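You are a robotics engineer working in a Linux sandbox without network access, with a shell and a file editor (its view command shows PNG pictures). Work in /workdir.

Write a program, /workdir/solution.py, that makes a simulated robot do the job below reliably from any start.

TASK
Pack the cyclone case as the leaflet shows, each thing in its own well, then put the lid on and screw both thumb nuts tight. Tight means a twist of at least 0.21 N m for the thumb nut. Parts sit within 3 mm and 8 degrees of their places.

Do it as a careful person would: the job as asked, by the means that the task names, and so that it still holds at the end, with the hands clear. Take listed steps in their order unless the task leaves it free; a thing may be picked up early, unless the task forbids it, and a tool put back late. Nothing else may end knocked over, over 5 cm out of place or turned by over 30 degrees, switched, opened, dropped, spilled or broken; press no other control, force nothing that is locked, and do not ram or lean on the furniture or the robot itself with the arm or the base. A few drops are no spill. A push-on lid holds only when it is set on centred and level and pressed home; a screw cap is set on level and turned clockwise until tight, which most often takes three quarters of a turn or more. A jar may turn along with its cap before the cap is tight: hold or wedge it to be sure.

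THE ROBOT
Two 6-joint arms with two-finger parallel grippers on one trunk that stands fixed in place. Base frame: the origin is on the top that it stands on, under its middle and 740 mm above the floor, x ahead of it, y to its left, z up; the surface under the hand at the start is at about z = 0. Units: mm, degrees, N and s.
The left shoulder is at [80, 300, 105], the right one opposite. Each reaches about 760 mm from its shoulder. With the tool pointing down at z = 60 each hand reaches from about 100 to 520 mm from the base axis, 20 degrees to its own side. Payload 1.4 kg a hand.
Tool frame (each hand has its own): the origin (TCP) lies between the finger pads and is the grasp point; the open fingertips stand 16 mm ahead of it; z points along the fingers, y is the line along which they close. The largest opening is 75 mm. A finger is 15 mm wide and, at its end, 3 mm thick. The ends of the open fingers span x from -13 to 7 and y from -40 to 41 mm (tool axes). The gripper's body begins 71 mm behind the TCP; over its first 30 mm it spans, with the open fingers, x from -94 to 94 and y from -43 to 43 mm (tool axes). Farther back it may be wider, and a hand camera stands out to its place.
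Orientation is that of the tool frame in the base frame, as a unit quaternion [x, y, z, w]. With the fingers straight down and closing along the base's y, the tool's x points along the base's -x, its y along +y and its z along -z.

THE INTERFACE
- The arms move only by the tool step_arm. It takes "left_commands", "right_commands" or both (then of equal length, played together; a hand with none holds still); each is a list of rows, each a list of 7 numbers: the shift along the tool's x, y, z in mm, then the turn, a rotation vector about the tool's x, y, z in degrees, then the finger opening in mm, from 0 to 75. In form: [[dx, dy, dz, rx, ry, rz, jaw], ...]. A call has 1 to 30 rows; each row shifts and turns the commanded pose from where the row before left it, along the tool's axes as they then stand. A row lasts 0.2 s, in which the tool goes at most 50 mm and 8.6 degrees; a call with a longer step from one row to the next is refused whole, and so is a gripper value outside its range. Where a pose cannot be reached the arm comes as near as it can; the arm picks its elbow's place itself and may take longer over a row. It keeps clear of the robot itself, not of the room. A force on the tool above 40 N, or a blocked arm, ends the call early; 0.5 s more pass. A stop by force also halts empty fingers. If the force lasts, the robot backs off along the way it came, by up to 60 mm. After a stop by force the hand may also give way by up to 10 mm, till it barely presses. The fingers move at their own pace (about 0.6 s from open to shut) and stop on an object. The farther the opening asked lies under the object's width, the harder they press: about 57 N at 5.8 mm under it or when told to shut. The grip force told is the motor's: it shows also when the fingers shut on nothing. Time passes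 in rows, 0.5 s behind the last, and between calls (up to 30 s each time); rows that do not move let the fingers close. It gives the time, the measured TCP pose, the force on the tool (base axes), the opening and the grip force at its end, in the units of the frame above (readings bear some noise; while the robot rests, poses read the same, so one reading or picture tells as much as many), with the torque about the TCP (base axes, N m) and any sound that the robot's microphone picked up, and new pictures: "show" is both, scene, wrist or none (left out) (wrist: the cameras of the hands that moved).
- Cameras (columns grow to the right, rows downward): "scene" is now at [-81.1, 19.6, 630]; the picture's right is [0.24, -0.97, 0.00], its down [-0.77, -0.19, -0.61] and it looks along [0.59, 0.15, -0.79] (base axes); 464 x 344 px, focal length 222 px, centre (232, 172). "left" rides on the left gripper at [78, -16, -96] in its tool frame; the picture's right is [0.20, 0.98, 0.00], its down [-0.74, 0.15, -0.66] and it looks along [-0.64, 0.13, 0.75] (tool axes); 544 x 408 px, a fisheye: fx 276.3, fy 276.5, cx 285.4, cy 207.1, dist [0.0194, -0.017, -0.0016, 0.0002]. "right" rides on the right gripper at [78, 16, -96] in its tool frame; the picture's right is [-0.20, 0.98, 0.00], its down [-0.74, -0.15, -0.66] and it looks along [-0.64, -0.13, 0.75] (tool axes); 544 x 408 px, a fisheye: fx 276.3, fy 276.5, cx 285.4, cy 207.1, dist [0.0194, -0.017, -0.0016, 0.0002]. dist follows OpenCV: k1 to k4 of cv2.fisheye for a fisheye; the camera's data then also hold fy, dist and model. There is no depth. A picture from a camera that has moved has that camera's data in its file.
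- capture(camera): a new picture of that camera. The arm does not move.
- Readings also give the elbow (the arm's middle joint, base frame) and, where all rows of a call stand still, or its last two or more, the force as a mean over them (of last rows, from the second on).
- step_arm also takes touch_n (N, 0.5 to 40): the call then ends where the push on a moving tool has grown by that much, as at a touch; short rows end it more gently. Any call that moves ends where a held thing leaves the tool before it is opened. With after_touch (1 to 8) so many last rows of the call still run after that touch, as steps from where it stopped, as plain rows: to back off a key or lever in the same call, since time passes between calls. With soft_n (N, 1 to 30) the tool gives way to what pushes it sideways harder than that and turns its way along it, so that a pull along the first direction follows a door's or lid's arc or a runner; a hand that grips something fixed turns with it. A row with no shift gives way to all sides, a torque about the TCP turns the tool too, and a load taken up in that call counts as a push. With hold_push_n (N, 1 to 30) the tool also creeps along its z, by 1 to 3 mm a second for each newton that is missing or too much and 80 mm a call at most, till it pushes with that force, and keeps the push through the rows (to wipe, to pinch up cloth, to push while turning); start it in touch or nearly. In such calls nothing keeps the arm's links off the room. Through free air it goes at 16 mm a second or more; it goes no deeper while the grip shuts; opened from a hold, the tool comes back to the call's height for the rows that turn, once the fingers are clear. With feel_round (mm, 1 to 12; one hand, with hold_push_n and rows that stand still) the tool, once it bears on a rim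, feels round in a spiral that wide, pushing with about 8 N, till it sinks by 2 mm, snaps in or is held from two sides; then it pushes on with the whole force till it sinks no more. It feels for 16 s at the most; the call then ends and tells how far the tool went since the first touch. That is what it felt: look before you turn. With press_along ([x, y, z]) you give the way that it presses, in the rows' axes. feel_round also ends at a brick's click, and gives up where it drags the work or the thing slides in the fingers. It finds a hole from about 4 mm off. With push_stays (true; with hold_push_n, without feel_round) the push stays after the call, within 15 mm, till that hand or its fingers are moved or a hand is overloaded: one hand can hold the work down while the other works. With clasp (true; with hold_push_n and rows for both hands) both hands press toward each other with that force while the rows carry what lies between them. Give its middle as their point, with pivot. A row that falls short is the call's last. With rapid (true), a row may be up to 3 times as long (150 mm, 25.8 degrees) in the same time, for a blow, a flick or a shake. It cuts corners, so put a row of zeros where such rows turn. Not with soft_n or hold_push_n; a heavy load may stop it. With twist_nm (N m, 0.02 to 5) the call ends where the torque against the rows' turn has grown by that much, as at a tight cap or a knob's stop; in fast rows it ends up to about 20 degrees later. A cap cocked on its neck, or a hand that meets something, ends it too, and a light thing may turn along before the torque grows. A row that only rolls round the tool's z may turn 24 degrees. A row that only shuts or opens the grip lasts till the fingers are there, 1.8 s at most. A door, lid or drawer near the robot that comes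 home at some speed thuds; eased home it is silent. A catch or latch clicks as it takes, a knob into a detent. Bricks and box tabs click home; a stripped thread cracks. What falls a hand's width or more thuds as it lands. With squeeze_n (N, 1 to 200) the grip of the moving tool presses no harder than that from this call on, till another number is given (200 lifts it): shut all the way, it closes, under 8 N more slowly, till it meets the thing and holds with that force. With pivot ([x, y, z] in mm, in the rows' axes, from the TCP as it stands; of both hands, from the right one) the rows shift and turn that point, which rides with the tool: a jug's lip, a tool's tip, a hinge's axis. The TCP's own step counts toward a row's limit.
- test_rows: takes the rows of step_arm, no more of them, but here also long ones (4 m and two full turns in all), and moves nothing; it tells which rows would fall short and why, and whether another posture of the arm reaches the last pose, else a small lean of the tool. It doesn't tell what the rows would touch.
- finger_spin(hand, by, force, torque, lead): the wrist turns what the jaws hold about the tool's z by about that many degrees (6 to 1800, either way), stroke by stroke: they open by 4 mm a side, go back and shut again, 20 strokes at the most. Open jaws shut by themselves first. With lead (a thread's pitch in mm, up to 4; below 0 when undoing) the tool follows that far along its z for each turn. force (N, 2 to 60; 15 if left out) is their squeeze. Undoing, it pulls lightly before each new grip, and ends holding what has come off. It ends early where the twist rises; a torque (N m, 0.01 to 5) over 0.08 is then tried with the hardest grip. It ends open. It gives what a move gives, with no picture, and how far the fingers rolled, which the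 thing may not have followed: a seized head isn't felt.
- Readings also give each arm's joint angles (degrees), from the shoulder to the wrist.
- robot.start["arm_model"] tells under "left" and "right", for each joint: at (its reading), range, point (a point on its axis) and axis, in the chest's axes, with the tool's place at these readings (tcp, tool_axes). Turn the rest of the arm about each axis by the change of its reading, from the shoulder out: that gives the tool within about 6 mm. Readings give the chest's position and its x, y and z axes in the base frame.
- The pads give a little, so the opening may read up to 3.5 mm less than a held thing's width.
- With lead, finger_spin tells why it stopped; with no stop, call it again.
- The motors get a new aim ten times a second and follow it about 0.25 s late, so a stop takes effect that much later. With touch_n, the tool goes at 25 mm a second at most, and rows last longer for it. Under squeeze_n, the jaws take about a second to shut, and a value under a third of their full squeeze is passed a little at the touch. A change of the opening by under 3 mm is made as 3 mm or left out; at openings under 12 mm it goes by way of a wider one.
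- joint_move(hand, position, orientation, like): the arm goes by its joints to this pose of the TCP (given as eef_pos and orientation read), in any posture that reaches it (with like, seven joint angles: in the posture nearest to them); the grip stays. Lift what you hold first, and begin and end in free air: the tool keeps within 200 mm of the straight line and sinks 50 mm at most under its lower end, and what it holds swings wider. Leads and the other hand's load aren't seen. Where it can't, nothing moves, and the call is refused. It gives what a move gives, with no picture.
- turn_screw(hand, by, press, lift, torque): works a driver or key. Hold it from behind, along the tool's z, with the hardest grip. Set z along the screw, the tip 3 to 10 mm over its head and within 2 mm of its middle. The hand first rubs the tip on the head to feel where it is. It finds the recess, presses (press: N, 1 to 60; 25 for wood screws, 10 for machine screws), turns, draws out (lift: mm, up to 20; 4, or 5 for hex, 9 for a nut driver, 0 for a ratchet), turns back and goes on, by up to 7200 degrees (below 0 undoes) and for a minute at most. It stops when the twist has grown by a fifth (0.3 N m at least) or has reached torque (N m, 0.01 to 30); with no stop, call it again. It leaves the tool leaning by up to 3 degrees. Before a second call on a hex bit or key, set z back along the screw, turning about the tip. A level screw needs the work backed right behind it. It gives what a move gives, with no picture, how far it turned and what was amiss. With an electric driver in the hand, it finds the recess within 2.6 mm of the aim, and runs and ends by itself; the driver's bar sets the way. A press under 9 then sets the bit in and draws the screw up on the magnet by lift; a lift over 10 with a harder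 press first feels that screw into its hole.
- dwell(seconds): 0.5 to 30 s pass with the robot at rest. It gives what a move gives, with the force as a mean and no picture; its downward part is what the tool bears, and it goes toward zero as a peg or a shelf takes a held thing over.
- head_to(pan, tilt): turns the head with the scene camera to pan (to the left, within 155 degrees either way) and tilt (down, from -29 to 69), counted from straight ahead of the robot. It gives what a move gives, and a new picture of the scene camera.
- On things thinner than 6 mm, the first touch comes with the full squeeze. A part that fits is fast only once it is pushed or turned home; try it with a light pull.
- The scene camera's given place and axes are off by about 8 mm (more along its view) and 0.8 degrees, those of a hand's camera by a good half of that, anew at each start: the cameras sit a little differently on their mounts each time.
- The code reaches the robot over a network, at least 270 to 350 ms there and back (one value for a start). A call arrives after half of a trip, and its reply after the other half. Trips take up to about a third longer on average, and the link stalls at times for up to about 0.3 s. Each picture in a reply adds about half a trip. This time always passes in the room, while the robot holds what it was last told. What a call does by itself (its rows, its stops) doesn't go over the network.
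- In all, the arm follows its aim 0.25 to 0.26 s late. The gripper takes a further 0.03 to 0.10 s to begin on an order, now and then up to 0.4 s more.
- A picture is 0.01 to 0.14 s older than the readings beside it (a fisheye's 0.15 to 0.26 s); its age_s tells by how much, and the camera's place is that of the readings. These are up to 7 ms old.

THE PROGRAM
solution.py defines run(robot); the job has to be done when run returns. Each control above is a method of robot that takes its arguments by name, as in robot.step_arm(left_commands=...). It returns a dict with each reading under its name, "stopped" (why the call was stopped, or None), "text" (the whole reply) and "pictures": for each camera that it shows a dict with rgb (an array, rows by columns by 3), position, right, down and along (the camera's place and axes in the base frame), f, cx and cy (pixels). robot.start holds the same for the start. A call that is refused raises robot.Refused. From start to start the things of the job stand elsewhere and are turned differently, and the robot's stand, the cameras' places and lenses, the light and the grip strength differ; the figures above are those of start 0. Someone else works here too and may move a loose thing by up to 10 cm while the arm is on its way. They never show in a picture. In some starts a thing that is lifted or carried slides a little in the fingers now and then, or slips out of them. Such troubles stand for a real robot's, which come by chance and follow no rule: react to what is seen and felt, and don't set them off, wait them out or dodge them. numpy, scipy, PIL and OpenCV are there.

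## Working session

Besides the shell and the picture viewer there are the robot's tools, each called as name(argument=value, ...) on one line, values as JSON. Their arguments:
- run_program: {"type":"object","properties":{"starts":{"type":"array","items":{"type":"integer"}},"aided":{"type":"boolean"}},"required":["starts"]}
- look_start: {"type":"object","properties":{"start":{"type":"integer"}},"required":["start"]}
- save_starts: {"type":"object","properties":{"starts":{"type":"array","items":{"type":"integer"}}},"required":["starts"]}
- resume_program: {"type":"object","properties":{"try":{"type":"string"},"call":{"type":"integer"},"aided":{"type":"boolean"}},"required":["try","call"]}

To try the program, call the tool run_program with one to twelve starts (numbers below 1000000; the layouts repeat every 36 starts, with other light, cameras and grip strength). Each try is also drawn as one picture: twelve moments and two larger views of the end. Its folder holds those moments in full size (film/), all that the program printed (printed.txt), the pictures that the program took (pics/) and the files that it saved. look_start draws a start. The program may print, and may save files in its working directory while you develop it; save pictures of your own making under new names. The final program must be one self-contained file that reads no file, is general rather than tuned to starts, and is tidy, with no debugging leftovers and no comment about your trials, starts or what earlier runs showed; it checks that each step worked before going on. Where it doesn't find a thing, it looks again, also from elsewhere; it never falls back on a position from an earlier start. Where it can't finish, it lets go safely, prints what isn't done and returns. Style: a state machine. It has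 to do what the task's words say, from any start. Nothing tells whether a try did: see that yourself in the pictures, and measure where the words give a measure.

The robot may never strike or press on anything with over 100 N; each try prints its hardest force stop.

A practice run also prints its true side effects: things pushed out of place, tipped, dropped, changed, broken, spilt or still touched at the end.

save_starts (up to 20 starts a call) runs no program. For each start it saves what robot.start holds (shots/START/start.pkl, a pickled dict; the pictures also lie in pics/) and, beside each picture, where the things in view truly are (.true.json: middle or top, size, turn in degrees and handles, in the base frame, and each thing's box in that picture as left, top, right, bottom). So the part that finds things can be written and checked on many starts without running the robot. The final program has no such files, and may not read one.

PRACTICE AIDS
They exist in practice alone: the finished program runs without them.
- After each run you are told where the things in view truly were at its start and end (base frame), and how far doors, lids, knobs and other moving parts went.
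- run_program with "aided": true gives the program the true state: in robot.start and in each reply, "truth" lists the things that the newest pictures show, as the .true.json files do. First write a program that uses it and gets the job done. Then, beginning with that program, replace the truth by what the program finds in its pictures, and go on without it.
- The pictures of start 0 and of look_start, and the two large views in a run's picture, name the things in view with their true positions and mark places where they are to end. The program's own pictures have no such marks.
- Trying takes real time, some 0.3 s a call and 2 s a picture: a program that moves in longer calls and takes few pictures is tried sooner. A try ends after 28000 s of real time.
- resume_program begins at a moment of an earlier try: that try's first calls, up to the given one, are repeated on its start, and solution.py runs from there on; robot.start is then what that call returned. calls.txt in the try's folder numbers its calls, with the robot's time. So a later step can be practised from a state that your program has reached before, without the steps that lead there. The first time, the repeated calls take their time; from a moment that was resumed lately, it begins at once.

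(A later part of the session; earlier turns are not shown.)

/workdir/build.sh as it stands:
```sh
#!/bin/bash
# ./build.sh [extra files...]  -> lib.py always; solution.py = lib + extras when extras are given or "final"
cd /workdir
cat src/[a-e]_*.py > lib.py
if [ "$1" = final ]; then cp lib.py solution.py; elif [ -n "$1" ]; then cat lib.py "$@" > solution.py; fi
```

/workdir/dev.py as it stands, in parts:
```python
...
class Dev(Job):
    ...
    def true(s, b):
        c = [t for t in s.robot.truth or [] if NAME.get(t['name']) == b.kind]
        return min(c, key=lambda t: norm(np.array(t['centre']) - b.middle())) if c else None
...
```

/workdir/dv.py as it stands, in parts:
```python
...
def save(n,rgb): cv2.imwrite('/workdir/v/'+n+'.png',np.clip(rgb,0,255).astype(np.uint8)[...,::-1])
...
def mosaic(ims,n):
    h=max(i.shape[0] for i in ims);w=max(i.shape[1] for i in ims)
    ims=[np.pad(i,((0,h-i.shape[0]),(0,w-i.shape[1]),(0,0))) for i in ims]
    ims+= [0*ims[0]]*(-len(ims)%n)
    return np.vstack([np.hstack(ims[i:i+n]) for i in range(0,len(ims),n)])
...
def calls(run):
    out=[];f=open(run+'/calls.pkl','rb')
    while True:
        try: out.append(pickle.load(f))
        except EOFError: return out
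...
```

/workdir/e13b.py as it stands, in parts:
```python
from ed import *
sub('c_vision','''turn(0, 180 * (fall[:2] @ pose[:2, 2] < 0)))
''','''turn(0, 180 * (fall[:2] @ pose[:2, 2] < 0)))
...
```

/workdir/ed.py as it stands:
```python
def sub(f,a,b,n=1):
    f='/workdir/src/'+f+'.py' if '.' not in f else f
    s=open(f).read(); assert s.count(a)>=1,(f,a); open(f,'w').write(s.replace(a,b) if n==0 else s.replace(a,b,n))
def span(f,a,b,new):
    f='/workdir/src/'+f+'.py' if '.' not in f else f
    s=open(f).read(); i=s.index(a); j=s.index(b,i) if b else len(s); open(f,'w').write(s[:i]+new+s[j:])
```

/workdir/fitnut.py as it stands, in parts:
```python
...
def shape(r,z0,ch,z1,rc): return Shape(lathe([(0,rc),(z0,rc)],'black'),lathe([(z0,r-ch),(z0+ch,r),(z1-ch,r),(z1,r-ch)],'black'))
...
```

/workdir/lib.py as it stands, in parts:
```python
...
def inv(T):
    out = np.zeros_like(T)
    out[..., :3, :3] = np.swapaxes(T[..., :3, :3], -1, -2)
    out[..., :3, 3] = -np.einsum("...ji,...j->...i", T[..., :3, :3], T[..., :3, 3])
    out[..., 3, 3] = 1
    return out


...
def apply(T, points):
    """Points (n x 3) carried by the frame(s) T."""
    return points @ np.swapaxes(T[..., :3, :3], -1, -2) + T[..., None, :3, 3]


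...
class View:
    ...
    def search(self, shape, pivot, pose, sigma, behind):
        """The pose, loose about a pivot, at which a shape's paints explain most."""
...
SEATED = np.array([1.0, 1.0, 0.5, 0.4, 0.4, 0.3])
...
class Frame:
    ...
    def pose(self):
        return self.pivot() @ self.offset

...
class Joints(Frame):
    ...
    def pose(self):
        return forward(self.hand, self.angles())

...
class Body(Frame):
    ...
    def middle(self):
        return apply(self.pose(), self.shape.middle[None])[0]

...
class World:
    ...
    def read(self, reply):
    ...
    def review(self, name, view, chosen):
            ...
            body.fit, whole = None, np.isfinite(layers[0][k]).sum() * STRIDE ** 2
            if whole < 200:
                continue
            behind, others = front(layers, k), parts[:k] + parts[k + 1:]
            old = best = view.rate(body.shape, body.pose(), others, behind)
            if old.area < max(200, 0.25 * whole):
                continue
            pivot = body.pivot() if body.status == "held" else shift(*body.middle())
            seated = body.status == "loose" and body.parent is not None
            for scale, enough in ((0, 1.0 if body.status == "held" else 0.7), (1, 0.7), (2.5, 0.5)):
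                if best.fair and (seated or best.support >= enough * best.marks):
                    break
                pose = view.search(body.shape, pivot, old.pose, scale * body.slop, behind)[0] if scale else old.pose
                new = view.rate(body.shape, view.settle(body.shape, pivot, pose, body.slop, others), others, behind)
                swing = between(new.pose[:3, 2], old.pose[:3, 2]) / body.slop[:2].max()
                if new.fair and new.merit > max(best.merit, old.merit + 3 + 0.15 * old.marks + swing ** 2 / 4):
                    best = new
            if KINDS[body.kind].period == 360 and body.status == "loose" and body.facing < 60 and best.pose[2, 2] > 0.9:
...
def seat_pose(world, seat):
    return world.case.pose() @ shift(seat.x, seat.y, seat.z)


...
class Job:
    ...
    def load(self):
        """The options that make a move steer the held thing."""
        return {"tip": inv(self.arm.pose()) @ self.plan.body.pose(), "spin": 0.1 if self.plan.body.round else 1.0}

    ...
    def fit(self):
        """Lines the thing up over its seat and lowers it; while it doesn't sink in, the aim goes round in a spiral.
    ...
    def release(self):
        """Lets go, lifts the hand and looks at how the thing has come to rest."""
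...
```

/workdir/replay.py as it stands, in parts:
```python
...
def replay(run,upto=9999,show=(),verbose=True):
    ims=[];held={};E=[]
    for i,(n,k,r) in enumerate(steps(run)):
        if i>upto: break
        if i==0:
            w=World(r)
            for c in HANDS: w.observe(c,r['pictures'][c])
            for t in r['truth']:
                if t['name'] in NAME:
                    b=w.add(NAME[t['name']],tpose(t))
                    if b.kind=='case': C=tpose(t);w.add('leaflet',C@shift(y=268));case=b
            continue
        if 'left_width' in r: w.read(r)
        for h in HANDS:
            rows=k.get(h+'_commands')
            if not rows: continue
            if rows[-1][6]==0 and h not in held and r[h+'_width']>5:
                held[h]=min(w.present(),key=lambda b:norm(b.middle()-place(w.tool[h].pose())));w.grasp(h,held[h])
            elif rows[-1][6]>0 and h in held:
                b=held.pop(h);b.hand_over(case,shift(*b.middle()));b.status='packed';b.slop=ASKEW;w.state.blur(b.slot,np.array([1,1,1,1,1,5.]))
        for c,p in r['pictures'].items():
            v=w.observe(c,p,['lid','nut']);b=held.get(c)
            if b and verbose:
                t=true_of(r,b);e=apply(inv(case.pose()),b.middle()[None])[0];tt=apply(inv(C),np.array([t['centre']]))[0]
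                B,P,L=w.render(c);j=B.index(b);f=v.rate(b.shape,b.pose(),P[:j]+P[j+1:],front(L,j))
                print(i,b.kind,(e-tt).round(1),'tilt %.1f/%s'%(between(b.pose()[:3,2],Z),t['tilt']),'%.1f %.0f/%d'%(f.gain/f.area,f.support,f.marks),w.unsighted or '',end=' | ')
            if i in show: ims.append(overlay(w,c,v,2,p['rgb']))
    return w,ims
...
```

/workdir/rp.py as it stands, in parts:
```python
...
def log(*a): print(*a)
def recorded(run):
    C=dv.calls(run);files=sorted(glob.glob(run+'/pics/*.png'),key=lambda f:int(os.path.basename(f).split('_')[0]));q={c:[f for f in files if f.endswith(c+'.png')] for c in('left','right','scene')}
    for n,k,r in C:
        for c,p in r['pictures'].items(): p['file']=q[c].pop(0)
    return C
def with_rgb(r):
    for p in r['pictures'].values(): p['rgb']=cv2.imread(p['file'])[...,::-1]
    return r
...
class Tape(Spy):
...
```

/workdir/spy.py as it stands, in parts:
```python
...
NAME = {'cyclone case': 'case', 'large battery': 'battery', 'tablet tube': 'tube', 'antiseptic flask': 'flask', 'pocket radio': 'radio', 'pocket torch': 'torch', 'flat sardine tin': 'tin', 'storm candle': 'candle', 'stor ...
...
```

View /workdir/v/o.png

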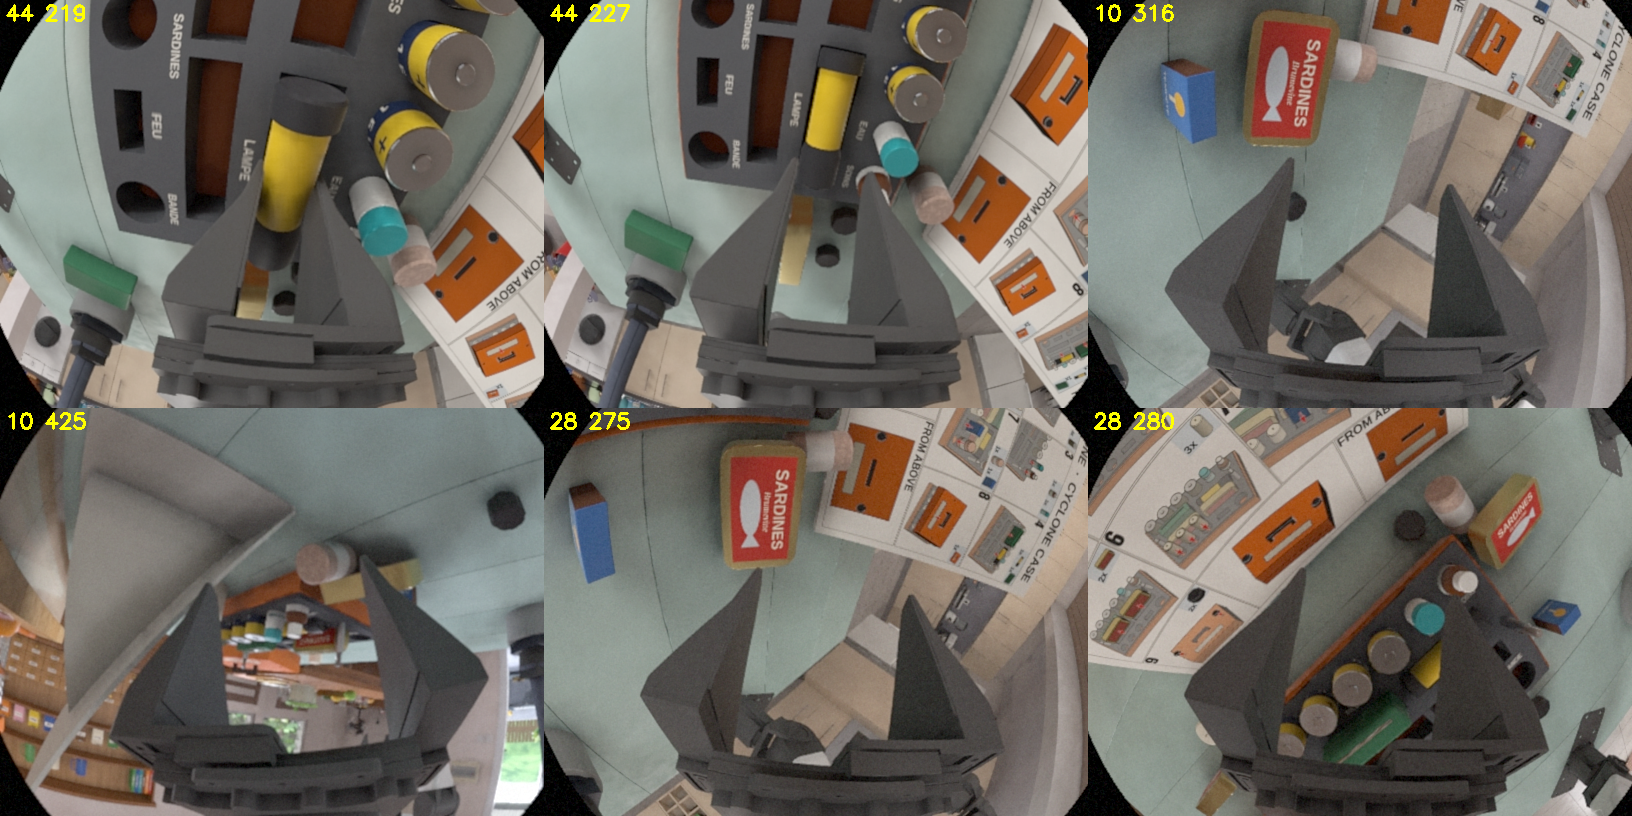

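```bash
cd /workdir; cat > /tmp/m.py <<'E'
import sys,re;sys.argv=['x'];exec(open('rp.py').read())
for run in sorted(glob.glob('runs/03[1-8]_start*')+glob.glob('runs/02[5-9]_start*')):
    if not os.path.exists(run+'/calls.pkl') or os.path.exists(run+'/base.txt'): continue
    L=open(run+'/log.txt').read().split('\n');C=None;last=None
    for l in L:
        m=re.search(r'choose > approach (\w+)',l)
        if m: last=m.group(1)
        if 'SETBACK' in l and ('left the' in l or 'purpose' in l):
            C=C or dv.calls(run);n=int(l[1:].split()[0]);T=None
            for m in range(n+1,min(n+12,len(C))):
                T=C[m][2].get('truth') or []
                if C[m][2]['pictures'] and any(NAME.get(t['name'])==last for t in T): break
            print(run[5:],n,last,'ON PURPOSE' if 'purpose' in l else '',[(NAME.get(t['name']),t['centre'][2],t['tilt']) for t in T or [] if t['tilt']>3])
E
python /tmp/m.py | cut -c1-200; grep -h -A1 "sink > release" runs/03[1-8]*/log.txt | grep "look torch" | awk '{split($8,a,"/"); printf "%.2f ", a[1]/a[2]}' | tr ' ' '\n' | sort -n | tr '\n' ' '; echo; grep -h -B1 -A1 "sink > release" runs/03[1-8]*/log.txt | grep -B2 "look torch" | grep lower | awk '{print $4,$8}' | tr -d ']' | sort -k2 -n | tr '\n' ';'
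```

```text
025_start6 72 battery  []
025_start9 88 battery  [('battery', 17.0, 90)]
025_start9 138 battery  [('battery', 17.0, 90)]
029_start11 185 radio ON PURPOSE [('torch', 15.0, 107)]
029_start11 327 candle ON PURPOSE [('torch', 41.0, 110), ('candle', 15.0, 90)]
029_start12 457 lid  []
029_start13 550 matchbox ON PURPOSE [('matchbox', 8.0, 90)]
029_start15 336 tin ON PURPOSE [('tin', 12.0, 90), ('bandage', 18.0, 90)]
029_start16 436 tin  [('tin', 12.0, 90)]
029_start17 892 nut ON PURPOSE []
029_start19 129 flask ON PURPOSE [('flask', 14.0, 90)]
029_start19 406 matchbox ON PURPOSE [('matchbox', 8.0, 90)]
031_start28 171 flask  [('flask', 14.0, 90)]
031_start33 178 radio  []
031_start33 278 tin  [('tin', 12.0, 90)]
032_start38 112 battery  []
032_start38 197 flask  [('flask', 14.0, 90)]
032_start42 117 battery  [('battery', 17.0, 90)]
032_start44 214 radio  [('radio', 14.0, 90)]
032_start44 270 radio  [('radio', 14.0, 90)]
032_start53 102 battery  [('battery', 17.0, 90)]
032_start53 132 battery  [('battery', 17.0, 90)]
032_start53 280 torch  [('torch', 48.0, 8)]
0.09 0.47 0.59 0.60 0.61 0.62 0.62 0.63 0.64 0.67 0.67 0.67 0.68 0.68 0.69 0.69 0.70 0.71 0.71 0.72 0.72 0.73 0.73 0.73 0.73 0.73 0.73 0.73 0.73 0.74 0.74 0.75 0.75 0.75 0.75 0.75 0.76 0.77 0.77 0.77 0.78 0.78 0.78 0.78 0.79 0.79 0.80 0.80 0.80 0.80 0.80 0.80 0.81 0.81 0.82 0.83 0.83 0.84 0.84 0.88 0.89 
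29 29.1;32 29.2;31 29.4;32 31.0;34 31.0;30 32.2;32 32.2;32 32.6;34 32.6;34 33.0;34 33.0;33 33.3;35 33.3;32 33.5;32 33.5;33 33.7;32 33.8;33 33.8;33 33.9;33 33.9;32 34.1;33 34.1;33 34.1;32 34.2;33 34.4;33 34.4;32 34.7;34 34.7;34 34.7;32 34.9;33 34.9;33 34.9;33 35.0;32 35.1;34 35.1;33 35.3;33 35.5;34 35.6;34 35.6;34 35.6;36 35.7;36 35.8;32 35.9;37 35.9;33 36.0;33 36.1;33 36.1;34 36.1;35 36.1;33 36.2;34 36.2;34 36.2;36 36.2;34 36.3;34 36.4;34 36.5;34 36.6;34 36.9;36 36.9;34 37.4;34 38.0;Traceback (most recent call last):
  File "/tmp/m.py", line 4, in <module>
    L=open(run+'/log.txt').read().split('\n');C=None;last=None
      ~~~~^^^^^^^^^^^^^^^^
FileNotFoundError: [Errno 2] No such file or directory: 'runs/033_start31/log.txt'
```

```bash
cd /workdir; sed -n 1,150p src/d_move.py
```

```text
# ---------------------------------------------------------------- room to move

FAR = 30.0
DETOUR = np.array([12, 14, 14, 25, 20, 30])


def cloud(shape, count):
    """Corners and surface samples of a shape."""
    corners = np.vstack([s.points[::1 + len(s.points) // 20] for s in shape.solids if s.bulky])
    return np.vstack([corners, shape.skin(count)[0]])


CLOUDS = {kind: cloud(shape, 60 + int(shape.radius)) for kind, shape in SHAPES.items()}
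CLOUDS["lid"] = np.vstack([CLOUDS["lid"], *(np.linspace(a, b, 20) for a, b in SHAPES["lid"].solids[0].ends if a[2] + b[2] < 1)])
FINGER_CLOUDS = [cloud(Shape(*finger.solids[:2], block((-56, 8), (0, 12 * side), (-54, -30), None)), 220)
                 for finger, side in zip(FINGERS, (-1, 1))]
FINGER_TIPS = FINGERS[0].solids[0].points
HAND_CLOUD = {hand: np.vstack([cloud(GRIPPER, 220), cloud(STALK[hand], 110)]) for hand in HANDS}
LINK_CLOUDS = [cloud(Shape(block(pm(48), pm(50), (20, UPPER + 48), None)), 40), cloud(FOREARM, 90), cloud(WRIST_BLOCK, 60)]


def finger_clouds(tools, opening):
    return np.concatenate([apply(tools @ shift(y=side * opening / 2), c) for c, side in zip(FINGER_CLOUDS, (-1, 1))], -2)


class Room:
    """How clear one arm, and what it holds, stays of everything else."""

    def __init__(self, world, hand, without=(), extra=(), parked=True):
        self.hand, self.floor, tool, other = hand, world.floor, world.tool[hand], HANDS[hand == "left"]
        self.parts = [(LEAFLET_BULK if b.kind == "leaflet" else SHAPES[b.kind], b.pose())
                      for b in world.present() if b not in without and b.parent is not tool]
        self.parts += [(POLE, EYE), (FOOT, shift(*BASE[other][:2])), *extra]
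        self.foot = [(FOOT, shift(*BASE[hand][:2]))]
        q = PARK[other] if parked else world.joints[other].angles()
        self.other_arm, self.other_read = world.arm_parts(other, q), world.arm_parts(other, q - world.joints[other].error())
        self.error, self.balks = world.joints[hand].error(), world.balks[hand]
        self.loads = [apply(inv(tool.pose()) @ b.pose(), CLOUDS[b.kind]) for b in world.present() if b.parent is tool]

    @staticmethod
    def gaps(points, parts):
        """For each row of points, the least distance to the parts, FAR at most."""
        flat = points.reshape(-1, 3)
        x, y, z = np.float32(flat.T)
        gap = np.full(len(flat), FAR)
        for shape, pose in parts:
            corners = apply(pose, shape.box)
            low, high = corners.min(0) - FAR, corners.max(0) + FAR
            i = np.flatnonzero((z < high[2]) & (x > low[0]) & (x < high[0]) & (y > low[1]) & (y < high[1]))
            if len(i):
                gap[i] = np.minimum(gap[i], shape.distance(apply(inv(pose), flat[i])))
        return gap.reshape(points.shape[:-1]).min(-1)

    def around(self, points):
        return np.minimum(self.gaps(points, self.parts + self.foot), points[..., 2].min(-1) + 2 - self.floor)

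    def fingers(self, tools, opening):
        return self.around(finger_clouds(tools, opening))

    def clouds(self, q, opening):
        """The upper arm's frame, and points on the fingers, the hand and the arm."""
        *frames, tools = links(self.hand, q)
        return (frames[0], finger_clouds(tools, opening), apply(tools, HAND_CLOUD[self.hand]),
                np.concatenate([apply(f, c) for f, c in zip(frames, LINK_CLOUDS)], -2))

    def selves(self, upper, hand, arm, other_arm):
        """Gaps from the hand to its own upper arm, and from hand and arm to the other arm."""
        return self.gaps(apply(inv(upper), hand), [(UPPER_ARM, EYE)]), self.gaps(np.concatenate([hand, arm], -2), other_arm)

    def leave(self, q, opening):
        """How far the arm stays from where the robot refuses to go, which it judges by its readings."""
        upper, *hand, arm = self.clouds(q - self.error, opening)
        hand = np.concatenate(hand, -2)
        own, other = self.selves(upper, hand, arm, self.other_read)
        bases = self.gaps(hand, [(KEEP_OUT, shift(*base[:2])) for base in BASE.values()])
        return np.min([own + 7, other, bases, *(norm(q - balk) for balk in self.balks)], 0)

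    def rest(self, q, opening):
        """Clearance of all but the fingers from the things, and of all from the robot; links far from the fingertips need more."""
        upper, fingers, hand, arm = self.clouds(q, opening)
        own, other = self.selves(upper, np.concatenate([fingers, hand], -2), arm, self.other_arm)
        return np.min([self.around(hand) - 2, self.gaps(arm, self.parts) - 8, own + 10, other - 2, self.leave(q, opening)], 0)

    def clearance(self, q, opening):
        tools = forward(self.hand, q)
        return np.min([self.rest(q, opening), self.fingers(tools, opening), *(self.around(apply(tools, load)) for load in self.loads)], 0)

    def route(self, start, goal, opening, leeway=6.0):
        """Joint angles along a way through the air that lacks so many mm of the wanted clearance at most, or None."""
        ends = self.clearance(np.array([start, goal]), opening)
        tucked = [np.array([[q[0], shoulder, elbow, 80, 0, q[5]] for q in (start, goal)])
                  for shoulder, elbow in ((20, -35), (0, -15), (-20, 5), (-10, -35), (-35, -5), (-45, 15), (-35, -40))]
        lifted = [np.array([start, goal]) - (0, shoulder, elbow, 0, 0, 0) for shoulder, elbow in ((6, 3), (14, 4), (24, -6), (24, 10))]
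        ways = [[start, goal]] + [[start, *via[pick], goal] for via in lifted + tucked for pick in ([0], [1], [0, 1])]
        ways += [[start, up[0], *via, up[1], goal] for up in lifted[1:3] for via in tucked]
        ways.sort(key=lambda w: norm(np.diff(w, axis=0)).sum())
        ways += [[start, *(lifted[1] + RANDOM.normal(0, DETOUR, (2, 6))), goal] for _ in range(150)]
        best, vias, least = None, lifted[1], np.inf
        for way in ways + [None] * 300:
            way = way or [start, *(vias + RANDOM.normal(0, DETOUR * RANDOM.uniform(0.1, 0.6), vias.shape)), goal]
            if len(way) > 2 and slack(np.array(way[1:-1])).min() < 1:
                continue
            path = resample(self.hand, np.array(way), 22, 8)
            spots = place(forward(self.hand, path))
            wanted = np.minimum(18, np.minimum(*(end + 0.15 * norm(spots - spots[k]) for end, k in zip(ends - 1, (0, -1)))))
            gap = self.clearance(path, opening)
            lack = np.maximum(wanted - gap, 0)
            if not lack.any():
                return path
            cost = lack.max() + np.sum(lack + 1) / 10
            if cost < least:
                vias, least = np.array(way[1:-1]) if len(way) > 2 else np.linspace(start, goal, 4)[1:3], cost
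                best = path if lack.max() < leeway and gap.min() > min(*ends, 6) - 1 else best
        return best


def resample(hand, way, step, swing):
    """Joint angles along straight joint moves, at most so many mm and degrees of the tool apart."""
    dense = np.vstack([np.linspace(a, b, 8, endpoint=False) for a, b in zip(way, way[1:])] + [way[-1]])
    tools = forward(hand, dense)
    moves = untwist(inv(tools[:-1]) @ tools[1:])
    run = np.r_[0, np.cumsum(np.maximum(norm(moves[:, 3:]) / step, norm(moves[:, :3]) / swing) + 1e-9)]
    at = np.linspace(0, run[-1], int(np.ceil(run[-1])) + 1)
    return np.stack([np.interp(at, run, joint) for joint in dense.T], -1)


def line(start, goal, count=8):
    """Poses along a straight move."""
    share = np.linspace(0, 1, count + 1)[:, None]
    return start @ twist(share * untwist(inv(start) @ goal))


def viewpoints(room, target, distance, now, shun=(), slant=0):
    """Joint angles from which the hand's camera sees a point at about some slant from above, the best first."""
    bearing, tilt, roll = (a.ravel() for a in np.meshgrid(np.arange(0, 360, 20), np.arange(8, 70, 10), np.arange(0, 360, 20)))
    sight = shift(*target) @ turn(2, bearing) @ turn(1, 180 - tilt) @ shift(z=-distance)
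    q = inverse(room.hand, sight @ turn(2, roll) @ turn(0, -14) @ inv(MOUNT[room.hand]))
    cost = abs(tilt - slant) + 0.04 * norm(q - now) + slant * (1 + (sight @ turn(2, roll))[:, 2, 1]) / 6
    for eye in shun:
        cost += np.maximum(0, 35 - between(place(sight) - target, eye - target)) * 2
    i = np.flatnonzero(slack(q) > 4)
    i = i[np.argsort(cost[i])][:150]
    return q[i[room.clearance(q[i], 75) > 18]] if len(i) else q[i]


# ---------------------------------------------------------------- moving
# A joint trails its command by an offset, by its play in the way it last went, and by the load.

PLAY = np.array([0.2, 0.65, 0.55, 0.38, 0.42, 0.38])
STIFFNESS = np.radians(np.radians([80e3, 80e3, 80e3, 10e3, 10e3, 10e3]))
```

```bash
cd /workdir; sed -i "s/if not os.path.exists(run+'\/calls.pkl') or/if not os.path.exists(run+'\/log.txt') or not os.path.exists(run+'\/calls.pkl') or/" /tmp/m.py; python /tmp/m.py | cut -c1-200 | tail -n +24; grep -A1 "sink > release" runs/03[1-8]*/log.txt | grep "look torch" | awk '{split($8,a,"/"); if (a[1]/a[2]<0.63) print}' | cut -c1-140;  awk '{n=substr($1,2)+0} n>=268 && n<=310' runs/032_start53/log.txt | cut -c1-150 | head -40
```

```text
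035_start31 392 tin  [('tin', 12.0, 90)]
035_start31 481 tin  [('tin', 12.0, 90)]
035_start47 393 radio  [('radio', 14.0, 90), ('torch', 41.0, 8)]
035_start50 315 candle  []
035_start52 60 battery  [('battery', 16.0, 90), ('torch', 15.0, 39)]
035_start52 320 tin  [('torch', 41.0, 45)]
035_start52 494 lid  [('torch', 41.0, 45)]
035_start57 34 battery  []
035_start57 206 torch  [('torch', 15.0, 159)]
037_start147 219 tin  [('tin', 12.0, 90)]
037_start74 214 radio  []
037_start74 230 torch  [('torch', 15.0, 16)]
037_start77 73 battery  []
037_start78 224 radio  [('radio', 26.0, 64)]
037_start80 43 battery  []
037_start89 458 lid  []
038_start10 215 radio ON PURPOSE []
038_start10 313 tin ON PURPOSE [('tin', 27.0, 56), ('bandage', 28.0, 57)]
038_start21 205 radio ON PURPOSE []
038_start21 266 tin ON PURPOSE []
038_start28 62 battery  []
038_start28 215 radio ON PURPOSE []
038_start28 272 tin ON PURPOSE [('tin', 27.0, 57), ('bandage', 29.0, 53)]
038_start3 186 radio ON PURPOSE [('torch', 15.0, 90)]
038_start3 249 tin ON PURPOSE [('torch', 41.0, 90)]
038_start44 195 radio ON PURPOSE [('radio', 14.0, 90)]
038_start44 297 tin ON PURPOSE [('torch', 48.0, 8)]
038_start7 215 radio ON PURPOSE []
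038_start7 285 tin ON PURPOSE []
runs/031_start18/log.txt-[292 608]    look torch loose fit 2.9 40/64 err [0.4 0.1 0.7] tilt 0/0
runs/031_start25/log.txt-[282 632]    look torch loose fit 2.9 41/68 err [-0.0 0.5 0.3] tilt 1/5
runs/032_start40/log.txt-[239 515]    look torch loose fit 2.6 41/67 err [-0.0 0.7 0.7] tilt 1/6
runs/032_start53/log.txt-[307 670]    look torch loose fit 2.4 37/60 err [0.6 0.8 0.6] tilt 0/5
runs/032_start61/log.txt-[297 647]    look torch loose fit 1.3 6/70 err [-1.6 0.8 -23.4] tilt 0/7
runs/035_start38/log.txt-[302 641]    look torch loose fit 3.1 38/64 err [0.1 0.3 0.3] tilt 1/0
runs/038_start44/log.txt-[227 508]    look torch loose fit 3.0 27/57 err [-0.0 0.9 -6.2] tilt 1/8
[269 600]    plunge fit torch [-0.2 -1.4 -0.4 -0.2] [0.1 0.7 -0.1 0.2] [-0.0 0.6 -0.3 0.4] -> [-0.0 0.3 0.7 -5.5] F [4 -2 4]
[270 601]    lower 49 foot [-0.9 -1.0 49.6] tilt 0.2 F [-4 2 -3]
[271 602]    look torch held fit 2.0 52/92 err [1.9 1.2 2.7] tilt 3/4
[275 612]    plunge fit torch [-0.0 -1.4 -0.3 -0.9] [-0.1 1.0 -0.3 1.7] [-0.0 -0.1 0.3 0.3] -> [0.0 0.8 0.2 -4.3] F [2 -1 3]
[276 613]    lower 49 foot [-0.4 1.0 50.3] tilt 0.2 F [3 -1 -0]
[277 614]    look torch held fit 2.2 42/77 err [0.9 1.2 1.2] tilt 2/3
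[280 621] SETBACK fit Setback('stopped in row 4 (left hand): the held thing left the tool; the commanded pose is now the measured one')
[280 621] fit > recover  cpu 1
[284 626]    look torch loose fit 2.7 53/61 err [0.8 0.4 0.6] tilt 8/8 +torch[391 70 49]
[284 626] recover > choose  cpu 1
[284 626] choose > survey  cpu 0
[286 630]    look 
[286 630] survey > survey  cpu 1
[286 630] survey > choose  cpu 0
[286 630] choose > approach torch left cost 14 lean 1 open 47 at [390 69 54] -> (56, 21) cpu 2
[288 636]    look torch loose fit 2.7 51/65 err [1.2 0.5 1.5] tilt 8/8
[290 640]    look torch loose fit 2.9 57/74 err [0.8 0.4 0.5] tilt 8/8
[292 645]    plunge approach torch [-0.2 -0.4 0.1 -1.0] -> [0.0 0.6 1.6 0.8] F [1 -1 1]
[292 645] approach > grip  cpu 2
[292 645]    at [0.6 1.6 0.8]
[293 647] grip > lift 23.8 cpu 0
[295 650]    look torch held fit 2.1 43/95 err [1.0 0.2 0.5] tilt 8/8
[295 650] lift > carry  cpu 0
[297 652]    look torch held fit 1.8 47/92 err [0.5 0.9 0.5] tilt 0/2
[297 652] carry > fit  cpu 0
[298 654]    lower 49 foot [1.0 -0.5 51.2] tilt 0.3 F [2 -2 2]
[299 656]    look torch held fit 1.8 54/92 err [0.4 1.0 0.4] tilt 0/2
[303 665]    plunge fit torch [0.2 0.7 -0.3 0.5] [-0.1 0.8 0.8 0.3] [-0.2 -0.4 -0.2 1.1] -> [0.1 0.9 0.8 0.3] F [0 -0 1]
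[303 665] fit > sink  cpu 0
[304 666]    lower 34 foot [0.5 -0.9 33.0] tilt 0.3 F [2 -2 -1]
[304 666] sink > release  cpu 0
[307 670]    look torch loose fit 2.4 37/60 err [0.6 0.8 0.6] tilt 0/5
[307 670] release > choose  cpu 0
[307 670] choose > approach tin left cost 5 lean 0 open 46 at [275 -63 30] -> (56.0, -25) cpu 2
[309 676]    look tin loose fit 1.8 68/107 err [0.3 0.5 0.2] tilt 0/0
```

```bash
cd /workdir; cat > ttorch.py <<'E'
import sys,re
a=sys.argv[1:];sys.argv=['x'];exec(open('rp.py').read())
class Stop(Exception): pass
for run in sorted(r for p in a for r in glob.glob('runs/'+p)):
  if not os.path.exists(run+'/log.txt'): continue
  L=open(run+'/log.txt').read().split('\n')
  for l,l2 in zip(L,L[1:]):
    if 'sink > release' in l and 'look torch' in l2:
        n=int(l[1:].split()[0]);ck=glob.glob(run+'/ck_%04d_release*'%n)
        if not ck: continue
        try:
            rb=Tape(run,n,n+5);job=load(ck[0],rb);rb.job=job;job.say=lambda *a:None
            res='ok'
            try: job.release()
            except Setback: res='NOT SEATED'
        except Exception as e: print(run,'skip',repr(e)[:60]);continue
        b=job.plan.body;P=inv(seat_pose(job.world,job.plan.seat))@b.pose();t=job.true(b)
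        print(run[5:],n,res,'z %.1f pitch %.1f'%((apply(P,b.shape.middle[None])[0]-b.shape.middle)[2],np.degrees(P[2,0])),'%.0f/%d merit %.1f'%(b.fit.support,b.fit.marks,b.fit.merit) if b.fit else None,'true z',t and t['centre'][2],flush=True)
E
cat > e13c.py <<'E'
from ed import *
sub('c_vision','''            seated = body.status == "loose" and body.parent is not None
''','''            seated = body.status == "loose" and body.parent is not None and body.kind != "torch"
''')
E
PYTHONPATH=. python e13c.py; ./build.sh; (python ttorch.py '038_start*' '037_start*' '036_start*' > /tmp/a.txt 2>&1 &  python ttorch.py '035_start*' '032_start*' '031_start*' > /tmp/b.txt 2>&1; wait); cat /tmp/a.txt /tmp/b.txt | cut -c1-120 | head -80
```

```text
036_start31 296 ok z 0.0 pitch 0.6 46/58 merit 229.8 true z 41.0
036_start58 308 ok z 0.1 pitch -0.1 49/66 merit 232.4 true z 41.0
036_start60 286 ok z 0.1 pitch 0.1 45/54 merit 200.2 true z 41.0
036_start62 229 ok z 0.1 pitch -0.1 46/65 merit 234.4 true z 41.0
036_start64 255 ok z 0.1 pitch -0.0 44/54 merit 233.8 true z 41.0
036_start65 209 ok z 0.1 pitch -0.0 40/48 merit 238.0 true z 41.0
036_start66 234 ok z -0.1 pitch -0.2 48/66 merit 230.4 true z 41.0
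036_start67 227 ok z 0.0 pitch 0.3 45/57 merit 230.1 true z 41.0
036_start68 244 ok z -0.2 pitch 0.3 47/66 merit 235.8 true z 41.0
036_start69 264 ok z 0.2 pitch 0.7 27/45 merit 204.7 true z 41.0
036_start72 309 ok z 0.0 pitch -0.2 43/51 merit 235.5 true z 41.0
037_start147 206 ok z 0.1 pitch -0.6 42/51 merit 208.6 true z 41.0
037_start74 292 ok z 0.1 pitch 0.4 50/67 merit 251.2 true z 41.0
037_start76 307 ok z 0.1 pitch 0.6 51/71 merit 199.2 true z 41.0
037_start77 249 ok z 0.1 pitch -0.4 47/61 merit 243.7 true z 41.0
037_start78 274 ok z -0.1 pitch -0.5 53/59 merit 238.3 true z 41.0
037_start79 236 ok z 0.1 pitch -0.4 47/67 merit 244.1 true z 41.0
037_start80 286 ok z 0.2 pitch 0.5 39/57 merit 223.9 true z 41.0
037_start81 236 ok z -0.2 pitch 0.2 41/63 merit 230.7 true z 41.0
037_start87 309 ok z 0.0 pitch 0.2 50/62 merit 225.9 true z 41.0
037_start89 279 ok z 0.2 pitch -0.0 37/55 merit 234.4 true z 41.0
038_start10 236 ok z -0.1 pitch 0.0 52/65 merit 246.3 true z 41.0
038_start147 246 ok z -0.1 pitch -0.2 45/55 merit 215.0 true z 41.0
038_start21 230 ok z 0.3 pitch -0.4 46/57 merit 249.2 true z 41.0
038_start28 237 ok z 0.1 pitch -0.2 47/66 merit 245.0 true z 41.0
038_start3 210 ok z 0.1 pitch -0.2 42/56 merit 227.0 true z 41.0
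038_start44 224 NOT SEATED z 10.3 pitch 4.1 48/61 merit 234.7 true z 48.0
038_start7 238 ok z 0.1 pitch -0.1 44/58 merit 239.0 true z 41.0
038_start78 249 ok z 0.3 pitch -0.3 38/50 merit 201.0 true z 41.0
031_start18 289 ok z 0.2 pitch 0.4 40/64 merit 218.0 true z 41.0
031_start21 205 ok z 0.1 pitch -0.1 44/65 merit 233.5 true z 41.0
031_start24 253 ok z 0.0 pitch 0.0 45/59 merit 210.1 true z 41.0
031_start25 279 ok z -0.2 pitch -0.4 41/68 merit 224.8 true z 41.0
031_start26 278 ok z 0.1 pitch -0.1 40/53 merit 222.8 true z 41.0
031_start27 219 ok z 0.1 pitch 0.2 44/55 merit 230.8 true z 41.0
031_start28 286 ok z -0.0 pitch 0.3 44/58 merit 220.1 true z 41.0
031_start29 200 ok z 0.1 pitch -0.1 47/63 merit 229.6 true z 41.0
031_start30 205 ok z -0.2 pitch -0.0 42/58 merit 240.9 true z 41.0
031_start32 301 ok z -0.1 pitch -0.3 42/63 merit 209.9 true z 41.0
031_start33 228 ok z 0.1 pitch 0.7 38/53 merit 226.0 true z 41.0
032_start36 231 ok z 0.1 pitch 0.2 44/65 merit 227.8 true z 41.0
032_start40 236 ok z 0.2 pitch -0.6 41/62 merit 204.1 true z 41.0
032_start41 292 ok z -0.1 pitch -0.0 48/65 merit 234.7 true z 41.0
032_start43 215 ok z -0.1 pitch -0.3 47/63 merit 224.0 true z 41.0
032_start44 236 ok z 0.0 pitch 0.4 44/62 merit 213.2 true z 41.0
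032_start45 173 ok z -0.2 pitch -0.1 44/66 merit 214.9 true z 41.0
032_start51 252 ok z 0.1 pitch 0.5 40/54 merit 243.4 true z 41.0
032_start53 304 ok z 0.1 pitch -0.1 38/63 merit 178.9 true z 41.0
032_start61 294 ok z -0.0 pitch 0.4 7/77 merit 89.2 true z 63.0
035_start31 350 ok z 0.1 pitch 0.1 45/63 merit 231.1 true z 41.0
035_start38 299 ok z -0.1 pitch -0.8 38/61 merit 230.7 true z 41.0
035_start46 227 ok z 0.0 pitch -0.3 42/50 merit 209.0 true z 41.0
035_start47 203 ok z 0.1 pitch 0.4 43/57 merit 238.4 true z 41.0
035_start48 197 ok z 0.1 pitch -0.3 45/59 merit 230.7 true z 41.0
035_start49 298 ok z 0.0 pitch -0.5 43/52 merit 235.6 true z 41.0
035_start50 233 ok z 0.2 pitch 0.1 46/66 merit 219.6 true z 41.0
035_start52 286 ok z -0.0 pitch -0.0 47/58 merit 226.1 true z 41.0
035_start54 234 ok z 0.0 pitch -0.1 43/63 merit 241.6 true z 41.0
035_start55 208 ok z -0.0 pitch -0.1 44/56 merit 214.6 true z 41.0
035_start56 298 ok z 0.1 pitch 0.2 48/62 merit 240.7 true z 41.0
035_start57 229 ok z -0.0 pitch -0.5 50/61 merit 214.5 true z 41.0
```

```bash
cd /workdir; awk '{n=substr($1,2)+0} n>=280 && n<=312' runs/032_start61/log.txt | cut -c1-150 | head -30; cat > /tmp/m2.py <<'E'
import sys;sys.argv=['x'];exec(open('rp.py').read())
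ims=[];C=recorded('runs/032_start61')
for n in range(286,305):
    r=C[n][2]
    print(n,C[n][0],r['left_width'],r['right_width'],[(t['centre'],t['tilt']) for t in r.get('truth') or [] if 'torch' in t['name']])
    if r['pictures']:
        im=dv.gam(list(with_rgb(r)['pictures'].values())[0]['rgb']).copy();cv2.putText(im,str(n),(5,20),0,0.7,(255,255,0),2);ims.append(im)
dv.save('o',dv.mosaic(ims[:3],3))
E
python /tmp/m2.py | cut -c1-200
```

```text
[280 611]    look torch loose fit 1.7 46/97 err [-0.2 1.0 -0.5] tilt 0/0
[282 615]    plunge approach torch [-0.1 0.3 0.6 0.6] -> [-0.1 -1.7 0.1 -2.3] F [-0 0 3]
[282 615] approach > grip  cpu 1
[282 615]    at [-1.7 0.1 -2.3]
[283 617] grip > lift 23.8 cpu 0
[285 620]    look torch held fit 1.5 47/94 err [-0.5 0.1 -0.1] tilt 0/1
[285 620] lift > carry  cpu 0
[287 626]    look torch held fit 2.0 39/84 err [-0.3 -0.2 0.4] tilt 7/7
[287 626] carry > fit  cpu 0
[288 628]    lower 49 foot [0.5 -0.6 50.3] tilt 0.2 F [-6 -5 -2]
[289 629]    look torch held fit 2.2 44/84 err [-0.7 0.0 -0.5] tilt 0/1
[293 638]    plunge fit torch [0.1 0.7 1.1 3.1] [-0.1 0.7 0.3 1.0] [-0.3 0.0 -0.2 -0.2] -> [-0.2 1.0 0.2 1.0] F [-2 -2 -2]
[293 638] fit > sink  cpu 0
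[294 639]    lower 32 foot [0.1 -0.7 29.2] tilt 0.1 F [5 7 1]
[294 639] sink > release  cpu 0
[297 647]    look torch loose fit 1.3 6/70 err [-1.6 0.8 -23.4] tilt 0/7
[297 647] release > choose  cpu 1
[297 647] choose > approach tin left cost 5 lean 0 open 46 at [237 -74 30] -> (56.0, -25) cpu 3
[301 666]    look tin loose fit 2.3 95/126 err [2.0 -2.9 -0.0] tilt 0/0
[303 669]    look tin loose fit 2.4 97/163 err [1.4 -2.1 -0.0] tilt 0/0
[307 678]    plunge approach tin [0.0 -1.8 -0.6 2.5] [-0.2 -1.1 -1.7 2.0] [0.0 0.5 1.7 -4.2] -> [-0.2 -0.7 1.6 -5.2] F [-0 -0 2]
[308 680] approach > grip  cpu 1
[308 680]    at [-0.6 0.2 -2.2]
[309 681] grip > lift 23.5 cpu 0
[311 684]    look tin held fit 2.0 52/73 err [2.5 -0.6 -0.8] tilt 7/5
[311 684] lift > carry  cpu 0
286 step_arm 37.7 23.8 [([345.0, 32.0, 114.0], 7)]
287 step_arm 37.7 23.8 [([345.0, 32.0, 113.0], 7)]
288 step_arm 37.7 23.8 [([343.0, 30.0, 65.0], 1)]
289 step_arm 37.7 23.8 [([343.0, 30.0, 65.0], 1)]
290 step_arm 37.7 23.8 [([342.0, 30.0, 56.0], 1)]
291 step_arm 37.7 23.8 [([342.0, 30.0, 58.0], 1)]
292 step_arm 37.7 23.8 [([342.0, 31.0, 60.0], 1)]
293 step_arm 37.7 23.8 [([342.0, 30.0, 45.0], 1)]
294 step_arm 37.7 23.8 [([342.0, 31.0, 43.0], 1)]
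295 step_arm 37.7 25.2 [([343.0, 30.0, 41.0], 0)]
296 step_arm 37.7 25.2 [([347.0, 35.0, 63.0], 7)]
297 step_arm 37.7 25.2 [([347.0, 35.0, 63.0], 7)]
298 step_arm 37.7 33.9 [([340.0, 30.0, 41.0], 0)]
299 step_arm 45.5 33.9 [([340.0, 30.0, 41.0], 0)]
300 step_arm 45.5 33.9 [([340.0, 30.0, 41.0], 0)]
301 step_arm 45.5 33.9 [([340.0, 30.0, 41.0], 0)]
302 step_arm 45.5 33.9 [([340.0, 30.0, 41.0], 0)]
303 step_arm 45.5 33.9 [([340.0, 30.0, 41.0], 0)]
304 step_arm 45.5 33.9 [([340.0, 30.0, 41.0], 0)]
```

View /workdir/v/o.png

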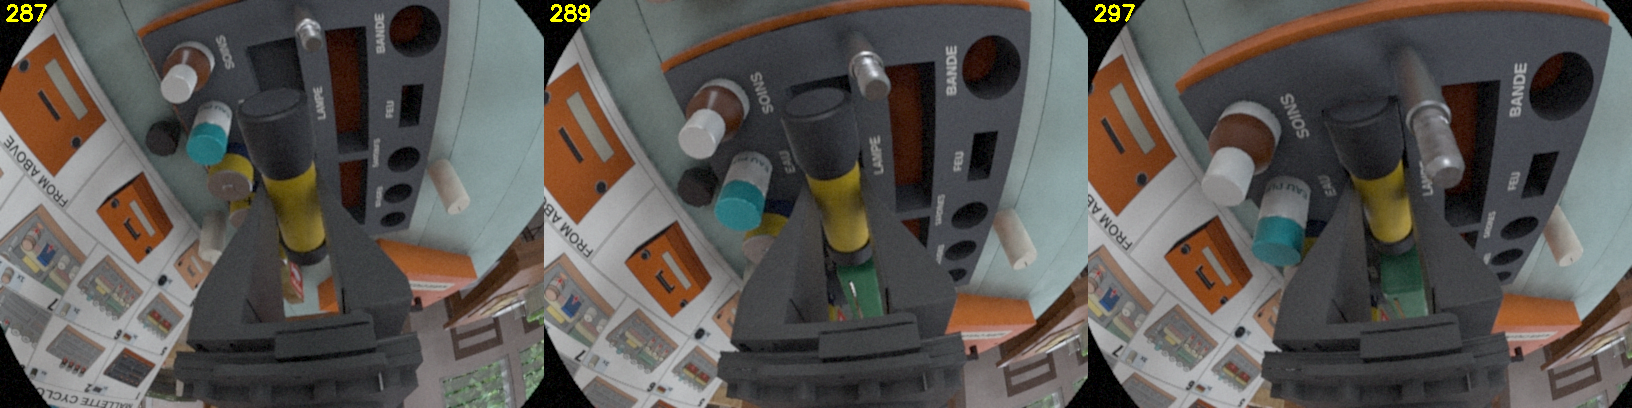

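```bash
cd /workdir; cat > /tmp/m2.py <<'E'
import sys,re;sys.argv=['x'];exec(open('rp.py').read())
C=dv.calls('runs/032_start61')
for n in range(294,300):
    name,k,r=C[n];print(n,r['t'],r['stopped'],r['right_width'],r['right_finger_force'],r['right_eef_pos'],r['right_contact_force'],[round(x[6],1) for x in k.get('right_commands',[])][:6],{a:b for a,b in k.items() if 'commands' not in a})
cnt=0
for run in sorted(glob.glob('runs/03[1-8]_start*')):
    if not os.path.exists(run+'/log.txt') or not os.path.exists(run+'/calls.pkl') or os.path.exists(run+'/base.txt'): continue
    L=open(run+'/log.txt').read().split('\n');C=dv.calls(run);last=None
    for l in L:
        m=re.search(r'choose > approach (\w+) (\w+)',l)
        if m: last,hand=m.groups()
        if '> release' in l:
            n=int(l[1:].split()[0])
            if n+2>=len(C): continue
            cnt+=1;w0,w1,w2=(C[n+i][2][hand+'_width'] for i in range(3));ask=C[n+1][1][hand+'_commands'][-1][6]
            if w1<ask-2: print(run[5:],n,last,w0,w1,w2,ask)
print(cnt)
E
python /tmp/m2.py | cut -c1-220 | head -40; grep -n "def set_jaw" -A10 src/d_move.py
```

```text
294 639.0 None 23.8 38.8 [342.3, 24.5, 56.8] [5.3, 6.8, 1.4] [0.0] {}
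295 644.9 None 25.2 0.1 [342.6, 24.1, 56.7] [1.0, 1.4, -1.8] [33.3] {}
296 646.3 None 25.2 0.1 [346.7, 27.4, 81.5] [-4.8, -5.5, -17.9] [33.3, 33.3, 33.3] {}
297 647.4 None 25.2 0.1 [347.2, 27.0, 81.8] [-1.2, -0.6, -15.6] [33.3] {'show': 'wrist'}
298 657.0 None 33.9 0.1 [127.0, -485.8, 246.2] [2.1, -0.4, 3.4] [33.3, 33.3, 33.3, 33.3, 33.3, 33.3] {}
299 661.2 None 33.9 0.1 [126.9, -485.6, 245.7] [0.8, -1.2, 1.8] [] {}
032_start45 173 torch 23.8 25.9 33.8 33.3
032_start61 294 torch 23.8 25.2 25.2 33.3
1132
293:    def set_jaw(self, opening, **options):
294-        self.jaw = opening
295-        self.rows(STILL, **options)
296-
297-    def look(self, kinds=(), fallen=()):
298-        self.rows(STILL, show="wrist")
299-        return self.world.observe(self.hand, self.reply["pictures"][self.hand], kinds, fallen)
300-
301-
```

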